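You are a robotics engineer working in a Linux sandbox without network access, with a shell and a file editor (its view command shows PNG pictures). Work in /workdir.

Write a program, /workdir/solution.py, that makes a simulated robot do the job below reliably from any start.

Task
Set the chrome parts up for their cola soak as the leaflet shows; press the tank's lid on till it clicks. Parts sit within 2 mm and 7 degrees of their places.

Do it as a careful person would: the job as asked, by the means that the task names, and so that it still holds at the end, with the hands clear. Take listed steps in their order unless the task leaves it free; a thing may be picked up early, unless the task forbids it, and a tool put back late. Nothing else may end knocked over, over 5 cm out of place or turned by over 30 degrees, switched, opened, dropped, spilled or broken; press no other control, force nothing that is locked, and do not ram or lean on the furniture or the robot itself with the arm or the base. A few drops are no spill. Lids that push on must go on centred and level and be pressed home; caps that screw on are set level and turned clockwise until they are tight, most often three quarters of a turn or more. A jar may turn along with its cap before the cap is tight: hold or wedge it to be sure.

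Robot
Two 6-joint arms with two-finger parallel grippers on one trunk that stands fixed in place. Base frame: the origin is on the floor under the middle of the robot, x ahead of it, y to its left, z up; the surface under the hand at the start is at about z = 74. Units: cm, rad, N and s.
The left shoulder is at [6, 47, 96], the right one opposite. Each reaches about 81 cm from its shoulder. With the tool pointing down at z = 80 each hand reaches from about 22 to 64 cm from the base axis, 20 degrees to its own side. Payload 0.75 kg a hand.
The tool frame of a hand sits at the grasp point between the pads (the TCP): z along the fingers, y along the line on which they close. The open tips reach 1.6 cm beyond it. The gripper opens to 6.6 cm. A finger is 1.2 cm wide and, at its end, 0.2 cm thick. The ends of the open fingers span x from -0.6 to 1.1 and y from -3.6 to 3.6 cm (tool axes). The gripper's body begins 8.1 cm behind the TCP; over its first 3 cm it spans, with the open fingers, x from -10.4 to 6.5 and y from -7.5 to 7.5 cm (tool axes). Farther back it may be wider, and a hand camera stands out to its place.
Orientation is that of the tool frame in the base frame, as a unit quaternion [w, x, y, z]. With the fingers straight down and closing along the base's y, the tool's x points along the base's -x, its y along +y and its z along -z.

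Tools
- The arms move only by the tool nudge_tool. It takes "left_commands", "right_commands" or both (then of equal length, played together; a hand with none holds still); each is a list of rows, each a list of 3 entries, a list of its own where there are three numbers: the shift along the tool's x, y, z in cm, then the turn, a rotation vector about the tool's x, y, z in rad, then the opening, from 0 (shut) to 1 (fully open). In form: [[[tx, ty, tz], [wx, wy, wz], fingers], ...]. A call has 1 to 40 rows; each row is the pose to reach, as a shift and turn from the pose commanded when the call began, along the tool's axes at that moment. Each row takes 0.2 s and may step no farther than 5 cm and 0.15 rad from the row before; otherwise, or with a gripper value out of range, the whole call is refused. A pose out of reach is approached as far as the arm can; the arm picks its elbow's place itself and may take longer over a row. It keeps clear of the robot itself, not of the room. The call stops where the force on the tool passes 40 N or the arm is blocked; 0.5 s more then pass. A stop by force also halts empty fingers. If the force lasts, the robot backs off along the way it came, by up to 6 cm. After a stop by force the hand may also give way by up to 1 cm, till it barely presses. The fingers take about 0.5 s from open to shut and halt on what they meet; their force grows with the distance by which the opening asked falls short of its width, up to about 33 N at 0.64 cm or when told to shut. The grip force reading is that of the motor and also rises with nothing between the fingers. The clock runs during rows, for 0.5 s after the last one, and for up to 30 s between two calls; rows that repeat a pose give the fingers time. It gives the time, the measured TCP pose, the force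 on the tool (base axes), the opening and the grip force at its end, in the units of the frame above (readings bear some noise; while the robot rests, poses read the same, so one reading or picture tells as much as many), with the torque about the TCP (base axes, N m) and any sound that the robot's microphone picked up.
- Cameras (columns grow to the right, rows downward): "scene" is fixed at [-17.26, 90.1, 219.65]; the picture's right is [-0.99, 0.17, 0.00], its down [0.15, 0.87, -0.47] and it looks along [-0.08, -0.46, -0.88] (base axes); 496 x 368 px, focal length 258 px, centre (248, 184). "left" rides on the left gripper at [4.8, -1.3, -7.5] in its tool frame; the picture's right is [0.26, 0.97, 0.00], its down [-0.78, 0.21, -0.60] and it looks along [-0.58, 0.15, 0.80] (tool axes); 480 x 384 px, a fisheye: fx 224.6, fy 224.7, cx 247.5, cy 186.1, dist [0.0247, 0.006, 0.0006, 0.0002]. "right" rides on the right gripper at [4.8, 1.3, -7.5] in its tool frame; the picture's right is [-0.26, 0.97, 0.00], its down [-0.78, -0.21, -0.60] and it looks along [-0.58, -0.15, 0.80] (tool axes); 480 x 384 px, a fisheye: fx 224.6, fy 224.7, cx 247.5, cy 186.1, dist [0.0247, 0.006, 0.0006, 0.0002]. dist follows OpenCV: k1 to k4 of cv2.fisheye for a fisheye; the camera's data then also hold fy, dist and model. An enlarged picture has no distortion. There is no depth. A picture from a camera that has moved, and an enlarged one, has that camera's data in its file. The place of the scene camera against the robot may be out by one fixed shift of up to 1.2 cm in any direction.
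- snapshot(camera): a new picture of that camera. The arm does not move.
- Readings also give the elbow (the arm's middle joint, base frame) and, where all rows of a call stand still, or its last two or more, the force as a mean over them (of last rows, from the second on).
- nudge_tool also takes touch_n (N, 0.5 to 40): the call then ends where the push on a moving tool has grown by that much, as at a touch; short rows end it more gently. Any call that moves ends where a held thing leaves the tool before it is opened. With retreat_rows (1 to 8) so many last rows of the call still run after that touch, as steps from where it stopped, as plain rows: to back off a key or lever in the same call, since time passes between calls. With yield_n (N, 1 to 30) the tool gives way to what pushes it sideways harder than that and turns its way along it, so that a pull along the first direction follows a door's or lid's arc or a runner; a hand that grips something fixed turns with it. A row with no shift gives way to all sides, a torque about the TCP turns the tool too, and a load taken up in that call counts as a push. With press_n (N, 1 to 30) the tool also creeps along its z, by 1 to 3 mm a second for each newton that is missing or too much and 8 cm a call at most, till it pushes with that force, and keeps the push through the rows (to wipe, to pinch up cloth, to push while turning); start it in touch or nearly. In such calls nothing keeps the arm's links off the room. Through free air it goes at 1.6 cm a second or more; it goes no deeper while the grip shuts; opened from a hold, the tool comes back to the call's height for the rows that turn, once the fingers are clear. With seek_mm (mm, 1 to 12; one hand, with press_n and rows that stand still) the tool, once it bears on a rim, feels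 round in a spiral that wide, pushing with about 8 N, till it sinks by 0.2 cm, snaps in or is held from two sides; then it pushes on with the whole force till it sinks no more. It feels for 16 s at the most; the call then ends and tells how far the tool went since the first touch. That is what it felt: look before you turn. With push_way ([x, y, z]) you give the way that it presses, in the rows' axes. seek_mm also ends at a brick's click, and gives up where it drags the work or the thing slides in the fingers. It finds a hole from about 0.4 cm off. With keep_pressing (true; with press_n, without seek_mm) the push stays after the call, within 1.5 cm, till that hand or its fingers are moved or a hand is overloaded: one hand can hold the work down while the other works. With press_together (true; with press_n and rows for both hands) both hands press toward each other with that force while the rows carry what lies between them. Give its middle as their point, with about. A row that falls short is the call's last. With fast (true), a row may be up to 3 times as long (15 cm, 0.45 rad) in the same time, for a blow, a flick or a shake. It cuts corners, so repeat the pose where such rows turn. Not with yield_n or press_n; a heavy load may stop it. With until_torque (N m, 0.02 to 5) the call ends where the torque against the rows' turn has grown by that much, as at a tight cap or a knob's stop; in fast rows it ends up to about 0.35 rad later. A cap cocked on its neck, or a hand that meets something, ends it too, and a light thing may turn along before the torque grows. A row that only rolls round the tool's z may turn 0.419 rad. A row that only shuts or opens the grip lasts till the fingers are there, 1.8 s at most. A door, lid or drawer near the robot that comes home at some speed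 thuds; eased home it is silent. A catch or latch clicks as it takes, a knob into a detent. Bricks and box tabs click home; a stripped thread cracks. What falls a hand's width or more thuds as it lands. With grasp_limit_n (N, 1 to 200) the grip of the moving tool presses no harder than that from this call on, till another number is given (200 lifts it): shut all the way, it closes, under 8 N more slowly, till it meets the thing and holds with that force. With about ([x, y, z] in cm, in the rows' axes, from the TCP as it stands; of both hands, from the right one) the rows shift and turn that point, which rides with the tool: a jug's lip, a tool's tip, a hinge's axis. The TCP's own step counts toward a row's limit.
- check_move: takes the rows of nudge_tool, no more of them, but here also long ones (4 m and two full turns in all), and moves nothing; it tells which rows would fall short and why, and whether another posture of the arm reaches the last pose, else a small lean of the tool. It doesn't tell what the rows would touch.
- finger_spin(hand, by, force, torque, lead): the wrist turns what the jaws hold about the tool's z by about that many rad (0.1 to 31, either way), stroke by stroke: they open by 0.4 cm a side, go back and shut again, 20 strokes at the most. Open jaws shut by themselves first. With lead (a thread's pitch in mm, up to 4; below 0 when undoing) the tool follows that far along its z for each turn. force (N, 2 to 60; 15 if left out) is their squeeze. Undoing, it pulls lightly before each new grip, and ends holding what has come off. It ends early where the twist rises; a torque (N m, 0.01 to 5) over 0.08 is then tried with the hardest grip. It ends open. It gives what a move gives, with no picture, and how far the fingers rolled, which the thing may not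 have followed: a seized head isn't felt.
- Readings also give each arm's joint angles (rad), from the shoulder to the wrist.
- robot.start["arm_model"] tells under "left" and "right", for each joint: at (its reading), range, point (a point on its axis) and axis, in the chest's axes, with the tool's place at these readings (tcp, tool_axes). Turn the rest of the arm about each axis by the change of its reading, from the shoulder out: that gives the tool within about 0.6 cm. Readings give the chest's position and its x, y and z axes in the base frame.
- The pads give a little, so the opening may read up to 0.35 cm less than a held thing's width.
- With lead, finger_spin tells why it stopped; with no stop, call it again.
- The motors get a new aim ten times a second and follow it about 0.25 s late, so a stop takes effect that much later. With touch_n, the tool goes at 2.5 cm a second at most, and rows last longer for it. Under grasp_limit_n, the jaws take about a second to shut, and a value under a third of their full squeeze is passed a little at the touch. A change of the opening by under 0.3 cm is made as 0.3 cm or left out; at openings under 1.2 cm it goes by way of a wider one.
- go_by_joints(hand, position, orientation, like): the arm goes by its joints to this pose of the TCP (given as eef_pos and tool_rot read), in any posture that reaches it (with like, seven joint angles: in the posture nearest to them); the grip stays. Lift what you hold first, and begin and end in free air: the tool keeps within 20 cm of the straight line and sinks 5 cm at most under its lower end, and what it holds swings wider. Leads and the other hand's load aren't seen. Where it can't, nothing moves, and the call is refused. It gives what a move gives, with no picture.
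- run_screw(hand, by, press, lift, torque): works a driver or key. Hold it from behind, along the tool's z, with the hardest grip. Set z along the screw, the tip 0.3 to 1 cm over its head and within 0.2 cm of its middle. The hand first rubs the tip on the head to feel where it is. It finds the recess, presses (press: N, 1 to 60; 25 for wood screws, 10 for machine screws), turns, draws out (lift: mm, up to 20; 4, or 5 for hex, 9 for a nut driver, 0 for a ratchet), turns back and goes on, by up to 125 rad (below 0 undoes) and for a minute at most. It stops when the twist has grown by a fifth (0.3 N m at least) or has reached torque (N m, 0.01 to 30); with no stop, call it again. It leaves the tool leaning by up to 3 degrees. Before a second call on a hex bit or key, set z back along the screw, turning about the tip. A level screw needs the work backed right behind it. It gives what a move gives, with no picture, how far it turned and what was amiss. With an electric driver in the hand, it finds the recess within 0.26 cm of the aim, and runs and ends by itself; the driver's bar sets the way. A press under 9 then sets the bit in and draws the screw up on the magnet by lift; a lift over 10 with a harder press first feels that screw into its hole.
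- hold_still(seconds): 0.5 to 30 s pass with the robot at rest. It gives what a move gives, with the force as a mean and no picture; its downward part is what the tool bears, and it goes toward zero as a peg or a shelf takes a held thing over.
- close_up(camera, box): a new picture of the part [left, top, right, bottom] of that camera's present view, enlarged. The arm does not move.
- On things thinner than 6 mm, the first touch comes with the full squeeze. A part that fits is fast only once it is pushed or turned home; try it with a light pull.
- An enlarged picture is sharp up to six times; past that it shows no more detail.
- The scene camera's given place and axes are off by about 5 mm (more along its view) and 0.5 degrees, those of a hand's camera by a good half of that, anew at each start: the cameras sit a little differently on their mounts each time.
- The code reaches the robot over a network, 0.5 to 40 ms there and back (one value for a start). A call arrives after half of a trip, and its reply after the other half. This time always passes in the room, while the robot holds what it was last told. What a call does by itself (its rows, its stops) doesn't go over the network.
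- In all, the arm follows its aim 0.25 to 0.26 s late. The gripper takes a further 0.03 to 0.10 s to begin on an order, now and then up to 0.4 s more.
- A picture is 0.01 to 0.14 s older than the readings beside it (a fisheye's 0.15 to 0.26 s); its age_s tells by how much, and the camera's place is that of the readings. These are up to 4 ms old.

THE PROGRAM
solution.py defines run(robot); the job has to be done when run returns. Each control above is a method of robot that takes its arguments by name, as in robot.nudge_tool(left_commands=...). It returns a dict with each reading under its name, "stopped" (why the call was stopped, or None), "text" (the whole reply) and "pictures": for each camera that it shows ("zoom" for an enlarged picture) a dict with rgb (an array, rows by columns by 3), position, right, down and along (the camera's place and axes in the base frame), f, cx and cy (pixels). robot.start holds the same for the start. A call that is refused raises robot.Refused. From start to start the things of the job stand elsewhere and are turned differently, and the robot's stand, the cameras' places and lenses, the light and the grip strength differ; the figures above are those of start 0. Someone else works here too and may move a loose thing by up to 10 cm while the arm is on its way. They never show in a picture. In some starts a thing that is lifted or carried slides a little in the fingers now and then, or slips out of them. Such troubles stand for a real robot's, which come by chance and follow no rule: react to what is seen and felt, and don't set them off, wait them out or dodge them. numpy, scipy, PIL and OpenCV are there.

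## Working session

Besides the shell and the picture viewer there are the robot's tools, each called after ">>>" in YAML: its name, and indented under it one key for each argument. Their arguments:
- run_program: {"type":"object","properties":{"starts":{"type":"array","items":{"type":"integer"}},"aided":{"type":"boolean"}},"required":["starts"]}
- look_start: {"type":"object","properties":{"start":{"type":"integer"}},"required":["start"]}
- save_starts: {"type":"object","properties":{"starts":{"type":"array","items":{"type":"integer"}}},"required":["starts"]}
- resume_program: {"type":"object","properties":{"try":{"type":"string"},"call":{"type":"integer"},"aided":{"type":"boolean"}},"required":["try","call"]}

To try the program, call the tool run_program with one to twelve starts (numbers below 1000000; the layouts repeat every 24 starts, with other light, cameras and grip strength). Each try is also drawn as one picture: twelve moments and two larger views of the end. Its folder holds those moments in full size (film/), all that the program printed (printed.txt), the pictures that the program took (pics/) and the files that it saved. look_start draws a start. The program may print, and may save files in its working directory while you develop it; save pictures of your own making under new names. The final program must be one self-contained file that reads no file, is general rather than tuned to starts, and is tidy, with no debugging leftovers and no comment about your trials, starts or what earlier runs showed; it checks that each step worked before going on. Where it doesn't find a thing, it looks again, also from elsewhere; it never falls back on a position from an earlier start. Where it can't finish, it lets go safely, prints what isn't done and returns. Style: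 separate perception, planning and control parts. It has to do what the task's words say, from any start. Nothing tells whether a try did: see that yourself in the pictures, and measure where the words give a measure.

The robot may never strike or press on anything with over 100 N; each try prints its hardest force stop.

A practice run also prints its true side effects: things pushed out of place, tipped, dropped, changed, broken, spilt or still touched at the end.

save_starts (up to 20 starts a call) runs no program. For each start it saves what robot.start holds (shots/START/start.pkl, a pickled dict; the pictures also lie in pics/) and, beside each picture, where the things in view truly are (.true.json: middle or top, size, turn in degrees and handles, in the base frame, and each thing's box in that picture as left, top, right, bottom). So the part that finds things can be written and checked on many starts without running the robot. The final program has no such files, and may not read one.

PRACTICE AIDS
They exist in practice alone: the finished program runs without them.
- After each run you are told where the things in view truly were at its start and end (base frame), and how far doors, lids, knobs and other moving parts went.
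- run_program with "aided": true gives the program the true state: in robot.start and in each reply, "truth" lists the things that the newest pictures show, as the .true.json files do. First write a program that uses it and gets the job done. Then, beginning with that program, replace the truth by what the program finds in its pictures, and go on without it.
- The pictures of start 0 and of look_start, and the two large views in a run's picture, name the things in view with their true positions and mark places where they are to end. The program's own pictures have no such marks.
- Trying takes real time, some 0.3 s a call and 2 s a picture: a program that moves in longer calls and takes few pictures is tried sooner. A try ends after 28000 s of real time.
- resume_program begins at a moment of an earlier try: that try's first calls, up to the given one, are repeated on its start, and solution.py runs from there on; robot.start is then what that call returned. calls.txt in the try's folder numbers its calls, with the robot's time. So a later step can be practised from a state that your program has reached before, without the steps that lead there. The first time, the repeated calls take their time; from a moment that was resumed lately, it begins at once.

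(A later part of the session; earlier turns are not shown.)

```bash
cd /workdir && ls && ls runs | tail -15 && cat runs/045_start160/printed.txt | head -150
```

```text
anc.py
anchors.pkl
base_dev.py
build.py
c1.py
c2.py
c3.py
c4.py
c5.py
c6.py
c7.py
cal.pkl
cal_stats.pkl
d1.py
d2.py
d3.py
dev.py
dev_ctl.py
dev_meas.py
dev_survey.py
draw.py
e1.py
e2.py
e3.py
e4.py
e5.py
e6.py
e7.py
e8.py
ed.py
f1.py
f2.py
f3.py
fr.py
fr2.py
fx.py
g1.py
g2.py
hf.py
ins.sh
kin0.py
layouts.py
lg.sh
lib.py
lidlog.sh
log.txt
lt.py
meas.py
mont.py
off.py
p1.py
p2.py
pics
plot.py
q1.py
q10.py
q11.py
q12.py
q13.py
q14.py
q15.py
q16.py
q17.py
q18.py
q18b.py
q19.py
q2.py
q20.py
q21.py
q22.py
q23.py
q24.py
q25.py
q3.py
q30.py
q31.py
q32.py
q33.py
q34.py
q35.py
q36.py
q37.py
q38.py
q39.py
q4.py
q40.py
q41.py
q42.py
q43.py
q44.py
q45.py
q46.py
q47.py
q48.py
q49.py
q5.py
q50.py
q51.py
q52.py
q53.py
q54.py
q55.py
q56.py
q57.py
q58.py
q59.py
q6.py
q7.py
q8.py
q9.py
replay.py
res.py
runs
sel.sh
shots
smoke.py
solution.py
src
src_bak1
src_bak10
src_bak2
src_bak3
src_bak4
src_bak5
src_bak6
src_bak7
src_bak8
src_bak9
st.py
start0
sv.py
t1.py
t2.py
t3.py
t4.py
t5.py
t6.py
t7.py
t8.py
t_a.py
t_b.py
t_c.py
t_d.py
t_e.py
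t_f.py
tune.py
v
vis0.py
044_start157
044_start162
044_start163
045_start158
045_start159
045_start160
045_start161
045_start164
045_start165
045_start166
045_start167
045_start168
045_start169
045_start170
045_start177
Trouble: the bumper does not go into its place
Trouble: the lid does not show where it should be
```

```bash
cd /workdir && ls runs/045_start160 | head -30 && grep -n -i -E "sink|trouble|bumper" runs/045_start160/log.txt | cut -c1-220 | head -80
```

```text
calls.txt
ck0.pkl
ck140.pkl
ck167.pkl
ck201.pkl
ck212.pkl
ck244.pkl
ck257.pkl
ck270.pkl
ck306.pkl
ck318.pkl
ck350.pkl
ck363.pkl
ck392.pkl
ck403.pkl
ck415.pkl
ck449.pkl
ck461.pkl
ck476.pkl
ck596.pkl
ck642.pkl
ck653.pkl
ck668.pkl
ck709.pkl
ck72.pkl
ck722.pkl
ck727.pkl
ck778.pkl
ck790.pkl
ck804.pkl
10:[72] fit bumper q0.53 (0.0 0.7 0.8 mm; 0.8 -0.4 0.3 deg)
311:[461] pick right bumper 0.3 tilt 5
313:[467] fit bumper q0.43 (-0.1 0.9 0.2 mm; 3.6 0.2 0.2 deg)
314:[467] fit bumper q0.40 (-0.2 -1.1 0.4 mm; -2.3 0.6 -0.3 deg)
320:[476] insert right bumper bumper 
322:[482] fit bumper held q0.47 (-1.4 -0.3 0.8 mm; -0.7 4.0 0.7 deg)
323:[482] fit bumper held q0.47 (-1.4 -0.3 0.8 mm; -0.7 4.0 0.7 deg)
324:[482] fit bumper held q0.47 (-1.3 -0.2 1.2 mm; -0.7 4.1 0.6 deg)
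325:[482] fit bumper held q0.49 (-1.3 -0.2 1.6 mm; -0.8 5.1 0.6 deg)
330:[490] fit bumper held q0.59 (-1.4 -0.3 0.1 mm; -0.8 3.7 0.6 deg)
331:[490] fit bumper held q0.60 (0.1 0.1 0.2 mm; -0.0 0.5 0.6 deg)
332:[490] fit bumper held q0.60 (0.1 0.1 0.4 mm; -0.0 0.6 0.6 deg)
333:[490] fit bumper held q0.60 (0.1 0.1 0.5 mm; -0.1 0.8 0.6 deg)
338:[505] fit bumper held q0.49 (-0.4 -0.1 -0.3 mm; -0.3 0.6 0.6 deg)
339:[505] fit bumper held q0.50 (-0.1 0.1 0.9 mm; -0.0 0.9 0.6 deg)
340:[505] fit bumper held q0.58 (1.3 0.2 4.5 mm; 0.1 0.2 0.5 deg)
341:[505] fit bumper held q0.59 (1.1 0.2 4.2 mm; 0.1 0.4 0.5 deg)
343:[505] height bumper 0.61 (0.9 -0.1 5.5 mm; 0.4 0.7 0.2 deg)
346:[511] fit bumper held q0.47 (-0.5 -0.1 -0.5 mm; -0.3 0.9 0.6 deg)
347:[511] fit bumper held q0.55 (-0.4 0.0 0.0 mm; -0.0 1.2 0.5 deg)
348:[511] fit bumper held q0.54 (-0.1 -0.0 0.4 mm; -0.2 0.9 0.6 deg)
349:[511] fit bumper held q0.58 (0.2 -0.1 0.5 mm; -0.1 0.0 0.6 deg)
354:[521] fit bumper held q0.52 (-0.3 -0.2 -0.6 mm; -0.4 0.4 0.5 deg)
355:[521] fit bumper held q0.57 (0.2 0.2 0.4 mm; 0.3 -0.4 0.4 deg)
356:[521] fit bumper held q0.57 (0.3 0.1 0.5 mm; 0.2 -0.3 0.5 deg)
357:[521] fit bumper held q0.59 (0.3 -0.0 -0.1 mm; 0.1 -1.1 0.5 deg)
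359:[521] height bumper 0.88 (0.8 1.0 8.8 mm; 0.1 -0.0 0.4 deg)
362:[524] fit bumper held q0.52 (-0.4 -0.1 -0.5 mm; -0.3 0.5 0.5 deg)
363:[524] fit bumper held q0.59 (-0.2 0.2 -0.1 mm; 0.4 0.6 0.2 deg)
364:[524] fit bumper held q0.59 (-0.4 0.0 -0.6 mm; 0.2 0.5 0.3 deg)
365:[524] fit bumper held q0.59 (-0.3 0.2 -0.2 mm; 0.3 0.7 0.3 deg)
370:[531] fit bumper held q0.50 (-0.3 -0.1 -0.2 mm; -0.3 0.5 0.5 deg)
371:[531] fit bumper held q0.53 (0.0 -0.1 0.0 mm; -0.2 -0.2 0.6 deg)
372:[531] fit bumper held q0.53 (0.0 -0.2 -0.1 mm; -0.2 -0.2 0.6 deg)
373:[531] fit bumper held q0.54 (0.0 -0.1 -0.1 mm; -0.2 -0.3 0.6 deg)
375:[531] height bumper 0.73 (1.1 0.8 6.9 mm; -0.5 -0.0 0.2 deg)
378:[534] fit bumper held q0.51 (-0.3 -0.1 -0.5 mm; -0.3 0.4 0.5 deg)
379:[534] fit bumper held q0.61 (-0.1 0.2 -0.0 mm; 0.3 0.2 0.4 deg)
380:[534] fit bumper held q0.62 (-0.1 0.1 -0.2 mm; 0.2 0.2 0.5 deg)
381:[534] fit bumper held q0.62 (-0.1 0.1 -0.1 mm; 0.2 0.2 0.5 deg)
386:[545] fit bumper held q0.52 (-0.3 -0.1 -0.1 mm; -0.2 0.4 0.5 deg)
387:[545] fit bumper held q0.54 (0.1 0.1 0.1 mm; 0.2 -0.2 0.5 deg)
388:[545] fit bumper held q0.54 (0.1 0.1 0.2 mm; 0.1 -0.2 0.5 deg)
389:[545] fit bumper held q0.55 (0.2 0.1 0.2 mm; 0.2 -0.4 0.5 deg)
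391:[545] height bumper 0.63 (1.0 0.1 6.2 mm; -0.1 -0.0 0.3 deg)
394:[548] fit bumper held q0.53 (-0.3 -0.2 -0.6 mm; -0.2 0.4 0.5 deg)
395:[548] fit bumper held q0.60 (-0.2 0.0 -0.2 mm; 0.0 0.4 0.5 deg)
396:[548] fit bumper held q0.61 (-0.2 0.1 -0.4 mm; 0.1 0.3 0.5 deg)
397:[548] fit bumper held q0.61 (-0.3 0.0 -0.4 mm; 0.1 0.4 0.5 deg)
402:[559] fit bumper held q0.52 (-0.3 -0.1 -0.2 mm; -0.3 0.4 0.5 deg)
403:[559] fit bumper held q0.54 (0.2 0.0 -0.3 mm; 0.1 -0.7 0.5 deg)
404:[559] fit bumper held q0.55 (0.1 -0.0 -0.8 mm; 0.1 -0.7 0.5 deg)
405:[559] fit bumper held q0.55 (0.2 0.0 -0.8 mm; 0.3 -1.4 0.6 deg)
407:[559] height bumper 0.66 (0.9 0.4 6.1 mm; 0.6 -0.7 0.5 deg)
410:[562] fit bumper held q0.52 (-0.4 -0.2 -0.7 mm; -0.4 0.5 0.5 deg)
411:[562] fit bumper held q0.58 (-0.3 0.0 -0.0 mm; -0.0 0.7 0.4 deg)
412:[562] fit bumper held q0.58 (-0.3 0.0 -0.0 mm; 0.0 0.7 0.4 deg)
413:[562] fit bumper held q0.58 (-0.3 -0.0 0.1 mm; -0.1 0.8 0.4 deg)
418:[573] fit bumper held q0.50 (-0.3 -0.1 -0.3 mm; -0.3 0.5 0.5 deg)
419:[573] fit bumper held q0.54 (0.1 -0.1 -0.1 mm; -0.1 -0.5 0.6 deg)
420:[573] fit bumper held q0.55 (0.1 -0.2 -0.4 mm; -0.2 -0.4 0.6 deg)
421:[573] fit bumper held q0.55 (0.2 -0.1 -0.4 mm; -0.1 -0.8 0.6 deg)
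423:[573] height bumper 0.64 (0.8 0.5 5.8 mm; 0.6 0.2 0.5 deg)
426:[578] fit bumper held q0.55 (-0.5 -0.2 -0.8 mm; -0.4 0.8 0.5 deg)
427:[578] fit bumper held q0.58 (0.0 -0.1 0.0 mm; -0.1 -0.1 0.6 deg)
428:[578] fit bumper held q0.58 (0.0 -0.1 -0.0 mm; -0.2 -0.1 0.6 deg)
429:[578] fit bumper held q0.59 (-0.0 -0.1 -0.1 mm; -0.1 -0.1 0.6 deg)
434:[585] fit bumper held q0.53 (-0.5 -0.2 -0.7 mm; -0.4 0.6 0.5 deg)
435:[585] fit bumper held q0.62 (-0.2 -0.0 -0.1 mm; -0.1 0.3 0.5 deg)
436:[585] fit bumper held q0.63 (-0.2 -0.1 -0.4 mm; -0.1 0.3 0.5 deg)
437:[585] fit bumper held q0.63 (-0.2 -0.1 -0.4 mm; -0.1 0.3 0.5 deg)
439:[585] height bumper 1.22 (0.2 1.3 11.6 mm; 0.5 0.4 -0.0 deg)
440:[585] TROUBLE Trouble('the bumper does not go into its place')
441:[585] put_away right bumper
444:[591] release right bumper
480:[653] pick right bumper 0.2 tilt 0
482:[658] fit bumper q0.42 (-0.2 1.2 -0.1 mm; 0.5 -0.0 -0.8 deg)
483:[658] fit bumper q0.42 (-0.2 1.2 -0.1 mm; 0.5 -0.0 -0.9 deg)
489:[668] insert right bumper bumper 
491:[673] fit bumper held q0.52 (-0.7 -0.4 0.1 mm; -0.6 0.5 -0.3 deg)
```

```bash
cd /workdir && cat src/90_job.py
```

```text
# ======================================================================================
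# The job
# ======================================================================================

KINDS = [rack_kind, lid_kind, funnel_kind, tank_kind, stand_kind, rim_kind, rim_kind, grille_kind, bumper_kind]


class Job:
    """Works through the leaflet's steps; after a trouble it takes stock anew and goes on from there."""

    def __init__(self, robot):
        self.arms = [Arm(robot, side) for side in ('left', 'right')]
        self.room = Room()
        self.eyes = Eyes(robot, self.arms, self.room)
        self.hands = Hands(self.arms, self.eyes, self.room)
        self.station = None
        self.stuck = []
        self.bias = np.zeros(3)
        self.rescues = 0
        self.sure = self.load_checked = False

    def open_seats(self):
        return [seat for seat in SEATS if all(thing.seat is not seat for thing in self.room.things)]

    def missing(self):
        kinds = list(KINDS)
        for thing in self.room.things:
            kinds.remove(thing.kind)
        return kinds

    def confirmed(self, thing):
        """Whether a close look bears out a newly found thing."""
        try:
            view = self.hands.look_at(thing)
            self.eyes.standing(view, thing, 0.35)
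            if thing.kind is rim_kind:
                self.eyes.face_of([self.eyes.enlarged(view, thing)], thing)
        except Trouble:
            self.room.forget(thing)
        return thing in self.room.things

    def look_round(self, target, count, lift):
        """Enlarged views of a thing from several sides."""
        views, closer = [], []
        for _ in range(count):
            views.append(self.hands.look_at(target, views, lift))
            closer.append(self.eyes.enlarged(views[-1], target))
        return closer

    def search(self, kind, survey, rival=None):
        """Looks for a thing that has fallen onto others: round the tank and where its colour shows, then closer.

        rival is a doubtful find on the ground; it stands if no better one turns up."""
        room, areas, finds = self.room, [self.room.one(tank_kind)], []
        others = [thing for thing in room.things if thing is not rival]
        spot = colour_spot(survey, room.board, others, kind)
        if np.linalg.norm(spot - areas[0].T[:3, 3]) > 9:
            areas.append(Thing(tank_kind, pose(spot)))
        for area in areas:
            views = self.look_round(area, 4, 4.0)
            finds.append((fallen_fit(views, room.board, others, kind, area.middle), views, area))
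        fit, views, area = max(finds, key=lambda find: find[0].quality)
        if fit.quality > 0.6 * SURE[kind.colour]:
            views += self.look_round(Thing(kind, fit.T), 3, 0.0)
            fit = fallen_fit(views, room.board, others, kind, area.middle)
        if fit.quality > (rival.quality if rival else 0.6 * SURE[kind.colour]):
            room.things = others + [Thing(kind, fit.T)]
            room.things[-1].ride(room.heap)

    def take_stock(self):
        """Finds all things that are not known, and those that are not where they were."""
        room, views, refuted = self.room, self.eyes.survey(), []
        room.forget(room.heap)
        self.eyes.recheck(views)
        for attempt in range(5):
            at_work = self.station is not None and room.one(tank_kind)
            for kind in self.missing():
                if at_work and kind.grips and attempt in (2, 4):
                    self.search(kind, views)
            if set(self.missing()) <= {stand_kind}:
                break
            if attempt in (2, 4):
                views += self.eyes.survey()
            found = detect(views, room.board, self.missing(), room.things, refuted)
            room.things += found
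            for thing in found:
                if (thing.kind.colour == 'grey' or self.station is not None) and not self.confirmed(thing):
                    refuted.append(thing)
                elif at_work and thing.kind.colour == 'grey' and thing.quality < 0.28:
                    self.search(thing.kind, views, thing)
        tank, funnel = room.one(tank_kind), room.one(funnel_kind)
        if tank is None:
            raise Trouble('the tank is not to be seen')
        if tank.T[0, 1] < 0 and not room.load(tank):
            tank.T = tank.T @ pose(rotation=rot_z(np.pi))
        if not room.one(stand_kind) and funnel and funnel.loose and tilt_of(funnel.T) < 0.3:
            room.things.append(Thing(stand_kind, levelled(funnel.T, room.board.ground(*funnel.T[:2, 3]))))
            funnel.carrier, funnel.local, funnel.seat = room.things[-1], STAND_SEAT.local, STAND_SEAT
        self.sure, self.load_checked = True, False

    def aside(self, thing, station, grips=None):
        """A plan that moves a thing out of the way: upright if that can be done, else as it lies."""
        for rest in (thing.kind.parked, thing.kind.rest_at(thing.T), thing.T[:3, :3]):
            places = parking_places(self.room, self.arms, thing, station, rest)
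            if plan := direct_plan(self.room, self.arms, thing, *places, grips):
                return plan

    def cramped_move(self, thing):
        """A plan that takes a thing out of a cramped place and sets it on the ground, or None."""
        grips = awkward_grips(thing.kind)
        grips = [plan.grip for arm in self.arms
                 for plan in Access(self.room, arm, thing, thing.T @ thing.kind.turns, True, grips).options(20)]
        return self.aside(thing, self.room.one(tank_kind).T, grips) if grips else None

    def rescue(self, thing):
        """Lays a fallen thing on the ground. Where the tank's walls leave no grip, the rack is lifted out with it."""
        rack = self.room.one(rack_kind)
        on_rack = rack and rack.seat and thing.kind.colour == 'grey' and np.linalg.norm(thing.middle - rack.middle) < 8
        self.rescues += 1
        if (self.rescues < 3 or not on_rack) and (plan := self.cramped_move(thing)):
            self.hands.move(plan)
            self.sure, self.rescues = self.confirmed(thing), 0
        elif on_rack and (plan := self.cramped_move(rack)):
            thing.ride(rack)
            try:
                self.hands.move(plan)
            finally:
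                thing.ride(self.room.heap)
            self.sure, self.rescues = False, 0
        else:
            self.rescues = 0
            raise Trouble(f'no hand can get at the fallen {thing.kind.name}')

    def at_station(self):
        """Whether the tank stands where it was meant to; once it is loaded, it is left there if at all possible."""
        tank = self.room.one(tank_kind)
        return self.station is not None and (np.linalg.norm(difference(tank.T, self.station) * [1, 1, 0, 0, 0, 10])
                                             < (4.5 if self.room.load(tank) else 2.5))

    def bring_tank(self):
        """Moves one thing out of the tank's way, or, when the way is free, draws the tank to its station."""
        tank = self.room.one(tank_kind)
        station, blocking = plan_station(self.room, self.arms, self.stuck)
        if not np.allclose(station, tank.T):
            while blocking:
                plan = best_of(self.aside(thing, station) for thing in blocking)
                if plan is None:
                    self.stuck += blocking
                    return
                self.hands.move(plan)
                blocking.remove(plan.thing)
            plan = drag_plan(self.room, self.arms, station)
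            if plan is None:
                self.station = tank.T
                raise Trouble('no hand can get at the tank')
            self.hands.drag(plan)
        self.station, self.stuck = station, []

    def make_room(self, things):
        """Moves whatever stands next to things that no hand can get at."""
        room, tank = self.room, self.room.one(tank_kind)
        for thing in things:
            thing.detours = 0
        near = [(gap_between(thing.kind.body, thing.T, other.kind.body, other.T), other) for thing in things
                for other in room.things if other is not thing and other.loose and other.kind.grips]
        for gap, other in sorted(near, key=lambda pair: pair[0]):
            if gap > 4:
                break
            if other is not tank and (plan := self.aside(other, tank.T)):
                return self.hands.move(plan)
            if other is tank and not np.allclose(plan_station(room, self.arms, things)[0], tank.T):
                self.stuck = list(things)
                return self.bring_tank()
        if np.allclose(plan_station(room, self.arms)[0], tank.T):
            raise Trouble(f'no hand can bring the {things[0].kind.name} to its place', things[0])
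        self.bring_tank()

    def advance(self, seat):
        """Seats a part, or first moves it or its neighbours so that this can be done."""
        things = [thing for thing in self.room.things if thing.kind is seat.kind and thing.loose]
        if not things:
            raise Trouble(f'the {seat.kind.name} is not to be seen')
        plan, arrives = seating_plan(self.room, self.arms, things, seat)
        if plan is None:
            self.make_room(things)
        elif arrives:
            self.hands.pick(plan)
            self.seat_held(plan.arm, plan.thing, seat)
        else:
            plan.thing.detours += 1
            self.hands.move(plan)

    def seat_held(self, arm, thing, seat, offset=(0, 0, 0)):
        host = self.room.one(seat.host_kind)
        if thing.kind is lid_kind:
            self.hands.close_lid(arm, thing, seat)
        else:
            self.hands.insert(arm, thing, seat, offset)
        self.hands.release(arm, thing, host)
        thing.seat, thing.local = thing.nearest_seat()
        thing.seatings += 1
        if thing.rides(self.room.one(rack_kind)) or thing.kind is rack_kind:
            self.load_checked = False
            return
        view = self.eyes.view(arm)
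        for seen in [thing] if thing.kind is lid_kind else [host, thing]:
            self.eyes.standing(view, seen, 0.15)

    def check_load(self):
        """Looks into the tank from two sides, in doubt from four. A part that is not down in its place is loose."""
        tank, rack = self.room.one(tank_kind), self.room.one(rack_kind)
        parts, views, closer = self.room.load(rack), [], []
        while not views or (len(views) < 4 and any(part.loose for part in parts)):
            for _ in range(2):
                views.append(self.hands.look_at(tank, views))
                closer.append(self.eyes.enlarged(views[-1], rack))
            self.eyes.contents(views, closer)
            for part in parts:
                seat, home = part.nearest_seat()
                part.seat = seat if part.height_over(rack.T @ home) < 0.22 + 0.08 * part.seatings else None
        self.load_checked = True

    def rack_centred(self):
        """Whether the rack's pegs and slots all stand where they belong in the tank."""
        rack, spots = self.room.one(rack_kind), np.array([seat.local[:3, 3] for seat in SEATS[1:5]])
        errors = np.linalg.norm(apply(levelled(rack.local, 0), spots) - spots, axis=1)
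        return errors.max() < 0.11 + 0.008 * rack.seatings

    def centre_rack(self):
        """The rack has play in the tank, and may have shifted while it was loaded."""
        tank, rack = self.room.one(tank_kind), self.room.one(rack_kind)
        plan = direct_plan(self.room, self.arms, rack, SEATS[0].poses(tank.T))
        if plan is None or rack.seatings > 9:
            raise Trouble('the rack does not sit in the middle of the tank')
        self.bias = (self.bias - 0.6 * rack.local[:3, 3] * [1, 1, 0] * (rack.seatings > 1)).clip(-0.15, 0.15)
        self.hands.pick(plan)
        self.seat_held(plan.arm, rack, SEATS[0], self.bias)

    def next_step(self):
        seat = self.open_seats()[0]
        if not self.sure:
            self.take_stock()
        elif seat is not SEATS[-1] and self.room.load(self.room.heap):
            self.rescue(self.room.load(self.room.heap)[0])
        elif seat is not SEATS[-1] and not self.at_station():
            self.bring_tank()
        elif seat in SEATS[1:6] and not self.load_checked:
            self.check_load()
        elif seat.kind is lid_kind and not self.rack_centred():
            self.centre_rack()
        else:
            self.advance(seat)

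    def hangs_in_tank(self, rack):
        return np.linalg.norm(rack.T[:3, 3] - apply(self.room.one(tank_kind).T, SEATS[0].local[:3, 3])) < 1.2

    def let_go(self, lost):
        """Frees the hands after a trouble and forgets what is not where it was."""
        for arm in self.arms:
            for thing in [thing for thing in self.room.things if thing.carrier is arm]:
                try:
                    if thing.kind is tank_kind:
                        self.hands.release(arm, thing)
                    elif thing.kind is rack_kind and self.room.load(thing) and self.hangs_in_tank(thing):
                        self.hands.release(arm, thing, self.room.one(tank_kind))
                        thing.seat = SEATS[0]
                    else:
                        self.hands.put_away(arm, thing)
                except Exception:
                    self.room.forget(thing)
            if arm.gap < FULL_OPENING:
                self.hands.withdraw(arm, arm.opening + RELEASE)
        if lost and not self.room.load(lost) and (lost.loose or lost.kind is not lid_kind):
            self.room.forget(lost)

    def run(self):
        troubles = 0
        for _ in range(100):
            if not self.open_seats() or troubles == 12:
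                break
            try:
                self.next_step()
            except Exception as trouble:
                print('Trouble:', trouble)
                troubles, self.sure = troubles + 1, False
                self.let_go(getattr(trouble, 'lost', None))
        for arm in self.arms:
            arm.park()
        for seat in self.open_seats():
            print('Not done:', seat.name)


def run(robot):
    Job(robot).run()
```

```bash
cd /workdir && sed -n 305,560p runs/045_start160/log.txt | grep -v "fit bumper held" | cut -c1-200
```

```text
[461] fit grille q0.49 (0.2 0.9 1.3 mm; 0.7 -0.1 0.1 deg)
[461] height rim -0.01 (-0.0 0.1 -0.1 mm; 0.1 0.1 0.0 deg)
[461] height rim 0.00 (0.1 -0.0 -0.2 mm; -0.7 -0.0 -0.0 deg)
[461] height grille 0.08 (0.4 0.6 0.7 mm; 0.2 -0.1 -0.0 deg)
[461] STATE ack(0.11 -0.01 0.57 -0/0) rim(-4.71 -0.00 0.39 -15/0) rim(4.70 0.01 0.38 -180/1) lle(-0.05 3.65 0.47 180/0)
[461] CHECKPOINT
[461] pick right bumper 0.3 tilt 5
[466] anchor True (-0.1 -0.2 -0.4 mm; -0.2 0.0 -0.1 deg)
[467] fit bumper q0.43 (-0.1 0.9 0.2 mm; 3.6 0.2 0.2 deg)
[467] fit bumper q0.40 (-0.2 -1.1 0.4 mm; -2.3 0.6 -0.3 deg)
[469] settle 0 0.06 (0.4 0.4 0.8 mm; 0.1 -0.1 -0.1 deg)
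[470] settle 1 0.08 (-0.0 0.3 1.7 mm; -0.0 0.1 0.1 deg)
[471] settle 1 0.08 (-0.5 0.6 -0.5 mm; -0.3 0.1 0.3 deg)
[474] sunk -0.05 0.2 -0.2 0.2 | 0.0 -0.6 -0.5 p2.6 F4 | 0.2 -0.2 -0.5 p0.6 F6
[476] CHECKPOINT
[476] insert right bumper bumper 
[482] anchor True (-0.2 0.2 0.1 mm; 0.0 -0.1 -0.0 deg)
[483] fit rack q0.64 (-0.1 0.2 1.2 mm; 0.2 -0.0 -0.1 deg)
[484] settle 1 0.07 (0.6 -0.1 0.5 mm; -0.2 0.2 -0.2 deg)
[488] settle 1 0.06 (0.4 0.5 0.2 mm; -0.1 0.1 -0.0 deg)
[490] anchor True (-0.2 -0.3 -0.1 mm; 0.0 -0.1 -0.1 deg)
[490] fit rack q0.55 (-0.0 -0.0 0.7 mm; 0.2 -0.2 -0.0 deg)
[494] settle 4 0.09 (0.5 0.2 -0.2 mm; -0.2 0.9 0.1 deg)
[503] sunk 0.13 0.6 -0.3 7.8 | 0.7 -0.2 7.7 | 0.7 -0.1 5.8 p2.6 F0 | 0.1 -0.2 4.3 p0.6 F2 | -0.2 -0.0 2.3 | 0.0 0.3 1.4 | 0.4 0.5 1.4 | -0.2 -0.2 1.3 p2.6 F2 | -0.2 -0.5 1.3 p5.2 F6
[505] anchor False (0.0 0.0 0.0 mm; 0.0 0.0 0.0 deg)
[505] fit rack q0.58 (0.2 -0.1 0.9 mm; 0.0 -0.4 -0.1 deg)
[505] height bumper 0.61 (0.9 -0.1 5.5 mm; 0.4 0.7 0.2 deg)
[509] settle 4 0.13 (-0.2 -0.2 -2.6 mm; 0.4 1.0 -0.1 deg)
[511] anchor False (0.0 0.0 0.0 mm; 0.0 0.0 0.0 deg)
[511] fit rack q0.57 (-1.3 -0.6 0.8 mm; 0.0 -0.4 0.0 deg)
[515] settle 4 0.07 (0.7 0.2 0.4 mm; -0.1 0.2 0.1 deg)
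[519] sunk 0.86 1.1 0.5 9.0 | 1.2 0.5 8.7 | 1.0 0.6 8.7 p2.6 F3 | 1.0 0.6 8.6 p5.2 F6
[521] anchor False (0.0 0.0 0.0 mm; 0.0 0.0 0.0 deg)
[521] fit rack q0.58 (0.4 -0.3 0.9 mm; 0.1 -0.4 0.2 deg)
[521] height bumper 0.88 (0.8 1.0 8.8 mm; 0.1 -0.0 0.4 deg)
[522] settle 1 0.06 (0.4 -0.3 -0.6 mm; -0.2 -0.1 -0.1 deg)
[524] anchor False (0.0 0.0 0.0 mm; 0.0 0.0 0.0 deg)
[524] fit rack q0.59 (-0.0 -0.3 0.8 mm; 0.1 -0.4 0.1 deg)
[526] settle 2 0.05 (-0.0 -0.1 -0.7 mm; -0.1 0.5 0.1 deg)
[529] sunk 0.68 0.9 1.1 7.1 | 1.1 1.0 6.9 | 1.1 1.0 6.8 p2.6 F5
[531] anchor False (0.0 0.0 0.0 mm; 0.0 0.0 0.0 deg)
[531] fit rack q0.59 (0.6 0.3 0.8 mm; 0.2 -0.4 0.3 deg)
[531] height bumper 0.73 (1.1 0.8 6.9 mm; -0.5 -0.0 0.2 deg)
[532] settle 1 0.05 (0.2 -0.4 -0.6 mm; -0.3 -0.1 -0.1 deg)
[534] anchor True (-0.1 0.2 0.1 mm; -0.0 -0.1 0.1 deg)
[534] fit rack q0.60 (-0.9 -0.4 0.8 mm; 0.0 -0.5 -0.1 deg)
[538] settle 4 0.11 (1.0 -0.4 -0.2 mm; 0.3 0.3 0.3 deg)
[543] sunk 0.61 1.7 -0.2 8.5 | 2.0 0.1 7.4 | 2.8 -0.5 6.6 | 3.2 -0.5 6.0 | 3.1 -0.2 6.1 p2.6 F10
[545] anchor False (0.0 0.0 0.0 mm; 0.0 0.0 0.0 deg)
[545] fit rack q0.58 (1.5 -0.7 0.9 mm; 0.0 -0.6 -0.2 deg)
[545] height bumper 0.63 (1.0 0.1 6.2 mm; -0.1 -0.0 0.3 deg)
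[546] settle 1 0.08 (-0.4 0.5 -1.0 mm; -0.2 0.3 -0.1 deg)
[548] anchor False (0.0 0.0 0.0 mm; 0.0 0.0 0.0 deg)
[548] fit rack q0.58 (-0.9 -0.1 0.8 mm; 0.1 -0.5 0.0 deg)
[552] settle 4 0.11 (0.2 0.7 -1.3 mm; -0.4 0.6 0.0 deg)
[557] sunk 0.66 0.8 0.9 7.1 | 1.2 0.9 6.4 | 1.1 1.4 6.5 | 1.1 1.3 6.6 p2.6 F4 | 1.0 1.3 6.6 p5.2 F8
[559] anchor False (0.0 0.0 0.0 mm; 0.0 0.0 0.0 deg)
[559] fit rack q0.59 (0.5 0.5 0.9 mm; 0.0 -0.4 0.1 deg)
[559] height bumper 0.66 (0.9 0.4 6.1 mm; 0.6 -0.7 0.5 deg)
[560] settle 1 0.09 (-0.5 -0.5 -1.3 mm; 0.3 0.4 -0.1 deg)
[562] anchor True (0.3 0.1 -0.3 mm; -0.0 0.1 -0.1 deg)
[562] fit rack q0.59 (-1.0 -0.2 0.7 mm; 0.0 -0.4 -0.1 deg)
[566] settle 4 0.11 (0.2 -0.2 -1.9 mm; -0.4 0.9 -0.2 deg)
[571] sunk 0.61 1.0 -0.2 6.3 | 1.3 0.2 5.7 | 1.3 0.9 6.2 | 1.2 0.8 6.2 p2.6 F4 | 1.1 0.9 6.1 p5.2 F7
[573] anchor False (0.0 0.0 0.0 mm; 0.0 0.0 0.0 deg)
[573] fit rack q0.58 (0.1 1.3 0.7 mm; 0.0 -0.5 0.1 deg)
[573] height bumper 0.64 (0.8 0.5 5.8 mm; 0.6 0.2 0.5 deg)
[576] settle 3 0.06 (0.2 -0.2 0.8 mm; 0.6 0.3 0.1 deg)
[578] anchor True (0.0 -0.1 0.3 mm; 0.0 -0.1 0.0 deg)
[578] fit rack q0.57 (-1.0 0.1 0.8 mm; 0.0 -0.4 -0.3 deg)
[581] settle 3 0.14 (0.6 0.6 1.6 mm; 1.3 0.6 -0.0 deg)
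[583] sunk 1.17 0.6 1.2 11.4 | 0.5 1.4 11.7 p2.6 F8
[585] anchor False (0.0 0.0 0.0 mm; 0.0 0.0 0.0 deg)
[585] fit rack q0.59 (0.2 0.3 0.8 mm; 0.2 -0.5 -0.1 deg)
[585] height bumper 1.22 (0.2 1.3 11.6 mm; 0.5 0.4 -0.0 deg)
[585] TROUBLE Trouble('the bumper does not go into its place')
[585] put_away right bumper
[589] settle 1 0.06 (-0.9 0.0 -0.1 mm; -0.1 0.6 -0.4 deg)
[591] sunk 0.44 -0.4 0.1 4.4 | 0.1 0.1 4.4 p2.6 F10
[591] release right bumper
[596] CHECKPOINT
[596] take_stock
[601] anchor True (1.0 0.7 -0.3 mm; -0.0 -0.1 -0.1 deg)
[604] anchor True (-0.6 -0.5 0.6 mm; -0.0 0.0 -0.0 deg)
[607] anchor True (-0.1 -0.1 0.1 mm; -0.0 -0.0 0.0 deg)
[610] anchor True (-0.7 -0.0 -0.1 mm; 0.1 -0.1 -0.1 deg)
[613] anchor True (0.4 -0.1 0.3 mm; -0.1 0.1 0.1 deg)
[616] anchor True (-0.4 -0.0 -0.4 mm; 0.1 0.0 0.0 deg)
[619] anchor True (-0.1 0.4 0.2 mm; -0.1 -0.0 0.0 deg)
[623] anchor True (-0.5 0.8 -0.4 mm; -0.1 -0.2 -0.0 deg)
[626] anchor True (0.3 0.2 1.0 mm; -0.0 0.0 0.1 deg)
[629] anchor True (0.1 -0.5 -0.0 mm; 0.0 0.0 -0.0 deg)
[632] anchor True (-0.2 0.0 -0.2 mm; 0.0 -0.0 0.0 deg)
[635] anchor True (0.3 -0.1 0.2 mm; -0.1 0.1 0.0 deg)
[638] anchor True (0.1 -0.7 -0.5 mm; 0.0 -0.0 0.1 deg)
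[641] anchor True (0.4 -0.7 0.2 mm; 0.2 0.0 -0.0 deg)
[642] STOCK ack(46.7 -11.1 77.5 -80/1) lid(61.1 -27.0 76.0 177/0) nel(34.4 -11.8 76.6 -0/0) ank(46.8 -11.0 77.7 -79/0) and(45.8 -30.5 75.6 -1/0) rim(45.8 -6.5 76.5 -95/0) rim(47.5 -15.7 76.5 100/1) ll
[642] STATE ack(0.08 -0.19 0.58 -0/1) rim(-4.71 -0.00 0.39 -15/0) rim(4.70 0.01 0.38 -180/1) lle(-0.05 3.65 0.47 180/0)
[642] CHECKPOINT
[642] check_load
[646] anchor True (0.0 -0.4 -0.2 mm; 0.0 0.0 0.0 deg)
[652] anchor True (0.5 0.7 0.5 mm; -0.1 0.0 -0.1 deg)
[653] fit tank q0.54 (-1.5 -0.2 -0.3 mm; -0.1 0.4 -0.4 deg)
[653] fit rack q0.50 (1.6 0.1 -0.1 mm; -0.2 0.3 0.4 deg)
[653] fit rim q0.56 (-0.1 -0.4 -0.1 mm; 0.2 -0.2 -0.0 deg)
[653] fit rim q0.56 (0.1 -0.3 -0.2 mm; 0.2 -0.7 0.0 deg)
[653] fit rim q0.58 (-0.1 0.5 -0.1 mm; -0.1 -0.4 0.0 deg)
[653] fit rim q0.58 (-0.0 0.5 -0.1 mm; -0.1 -0.9 0.0 deg)
[653] fit grille q0.53 (0.0 0.4 0.5 mm; -0.3 0.3 -0.4 deg)
[653] fit grille q0.53 (-0.1 0.3 0.7 mm; -0.4 0.3 -0.4 deg)
[653] height rim -0.00 (-0.1 -0.4 -0.1 mm; 0.2 -0.2 -0.0 deg)
[653] height rim 0.01 (-0.1 0.5 -0.1 mm; -0.1 -0.4 0.0 deg)
[653] height grille 0.08 (0.0 0.4 0.5 mm; -0.3 0.3 -0.4 deg)
[653] STATE ack(0.10 -0.03 0.57 0/0) rim(-4.66 -0.01 0.39 -15/0) rim(4.65 -0.00 0.39 180/0) lle(-0.04 3.61 0.45 180/0)
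[653] CHECKPOINT
[653] pick right bumper 0.2 tilt 0
[657] anchor True (-0.2 0.3 -0.0 mm; 0.0 -0.1 -0.1 deg)
[658] fit bumper q0.42 (-0.2 1.2 -0.1 mm; 0.5 -0.0 -0.8 deg)
[658] fit bumper q0.42 (-0.2 1.2 -0.1 mm; 0.5 -0.0 -0.9 deg)
[660] settle 0 0.15 (-1.2 -0.2 -2.4 mm; -0.0 0.3 0.1 deg)
[661] settle 1 0.09 (-0.4 0.2 -2.0 mm; -0.0 0.6 0.1 deg)
[662] settle 1 0.09 (0.6 0.5 0.5 mm; 0.0 0.5 0.0 deg)
[666] sunk -0.08 0.1 -0.7 -0.3 | -0.1 -0.7 -0.8 | -0.1 -0.5 -0.7 | 0.0 -0.5 -0.8 p2.6 F4
[668] CHECKPOINT
[668] insert right bumper bumper 
[673] anchor True (-0.0 0.2 -0.2 mm; -0.0 0.0 -0.0 deg)
[674] fit rack q0.63 (0.1 -0.1 0.4 mm; 0.0 -0.1 -0.1 deg)
[675] settle 1 0.09 (-0.2 0.6 -0.3 mm; -0.8 0.3 -0.1 deg)
[680] settle 2 0.08 (0.3 -0.5 -0.5 mm; -0.7 -0.4 0.0 deg)
[682] anchor True (-0.0 -0.1 0.0 mm; -0.0 -0.1 0.0 deg)
[682] fit rack q0.64 (-0.1 0.1 0.3 mm; -0.0 -0.2 0.0 deg)
[683] settle 1 0.05 (0.2 -0.1 0.4 mm; -0.3 -0.4 -0.1 deg)
[687] sunk 0.57 0.4 1.3 8.2 | 0.5 -0.4 6.2 | 0.4 -0.9 5.7 | 0.5 -0.8 5.7 p2.6 F9
[689] anchor True (-0.2 -0.0 -0.0 mm; -0.0 -0.1 0.0 deg)
[689] fit rack q0.62 (0.2 0.1 0.2 mm; -0.0 -0.5 -0.0 deg)
[689] height bumper 0.68 (0.3 -1.1 6.2 mm; -0.7 0.3 -0.0 deg)
[691] settle 2 0.09 (0.8 0.1 -0.4 mm; -0.3 0.2 -0.0 deg)
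[693] anchor True (0.1 -0.1 -0.2 mm; 0.0 0.0 0.0 deg)
[693] fit rack q0.61 (-0.1 -0.1 0.4 mm; -0.0 -0.2 0.0 deg)
[695] settle 2 0.06 (0.4 -0.0 -0.3 mm; -0.3 -0.4 0.0 deg)
[702] sunk 0.00 0.0 -0.3 7.3 | -0.2 -0.5 6.3 | 0.0 -0.1 4.2 | -0.1 0.0 2.3 | 0.0 -0.3 0.2 | -0.1 -0.2 0.1 | -0.3 -0.2 0.0 p2.6 F6
[704] anchor False (0.0 0.0 0.0 mm; 0.0 0.0 0.0 deg)
[704] fit rack q0.61 (0.3 -0.2 0.0 mm; -0.1 -0.5 0.1 deg)
[704] height bumper 0.12 (-0.9 -0.3 0.9 mm; -0.4 1.2 -0.2 deg)
[704] release right bumper rack
[709] STATE ack(0.12 -0.00 0.50 0/1) rim(-4.66 -0.01 0.39 -15/0) rim(4.65 -0.00 0.39 180/0) lle(-0.04 3.61 0.45 180/0) per(0.00 -3.60 0.40 0/0)
[709] CHECKPOINT
[709] check_load
[715] anchor True (-0.5 -0.4 -0.2 mm; 0.0 -0.1 -0.0 deg)
[721] anchor True (0.4 0.4 0.1 mm; -0.0 0.0 -0.1 deg)
[722] fit tank q0.48 (-0.2 -0.1 -0.0 mm; -0.1 0.0 -0.1 deg)
[722] fit rack q0.44 (0.0 0.3 0.6 mm; 0.1 0.2 0.2 deg)
[722] fit rim q0.56 (-0.1 -0.4 -0.1 mm; 0.2 -0.1 0.0 deg)
[722] fit rim q0.56 (-0.0 -0.4 -0.1 mm; 0.2 -0.2 0.0 deg)
[722] fit rim q0.57 (-0.2 0.5 0.0 mm; -0.0 -0.3 0.0 deg)
[722] fit rim q0.57 (-0.1 0.6 -0.0 mm; -0.0 -0.7 0.0 deg)
[722] fit grille q0.52 (0.1 0.3 0.6 mm; -0.4 0.3 -0.4 deg)
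[722] fit grille q0.52 (-0.0 0.3 0.8 mm; -0.4 0.3 -0.4 deg)
[722] fit bumper q0.50 (-0.1 0.2 0.0 mm; 0.6 0.4 -0.2 deg)
[722] fit bumper q0.49 (0.0 -0.1 -0.6 mm; -0.1 0.3 -0.3 deg)
[722] height rim 0.00 (-0.1 -0.4 -0.1 mm; 0.2 -0.1 0.0 deg)
[722] height rim 0.01 (-0.2 0.5 0.0 mm; -0.0 -0.3 0.0 deg)
[722] height grille 0.08 (0.1 0.3 0.6 mm; -0.4 0.3 -0.4 deg)
[722] height bumper 0.07 (-0.1 0.2 0.0 mm; 0.6 0.4 -0.2 deg)
[722] STATE ack(0.09 0.00 0.56 0/0) rim(-4.66 -0.01 0.39 -15/0) rim(4.64 -0.01 0.40 180/0) lle(-0.03 3.62 0.46 180/0) per(-0.02 -3.61 0.40 -0/1)
[722] CHECKPOINT
[722] pick right lid 0.2 tilt 13
[727] anchor True (0.2 0.4 0.6 mm; 0.0 0.0 0.0 deg)
[727] fit lid q0.16 (-5.2 -2.5 -0.1 mm; 0.0 -0.0 0.5 deg)
[727] fit lid q0.18 (-5.5 10.9 -0.1 mm; 0.0 -0.2 1.9 deg)
[727] TROUBLE Trouble('the lid does not show where it should be')
[727] CHECKPOINT
[727] take_stock
[732] anchor True (0.6 1.9 -0.9 mm; -0.4 0.0 -0.2 deg)
[735] anchor True (-0.5 -2.3 1.2 mm; 0.2 0.0 0.1 deg)
[738] anchor True (0.2 0.3 -0.2 mm; -0.0 0.1 -0.0 deg)
```

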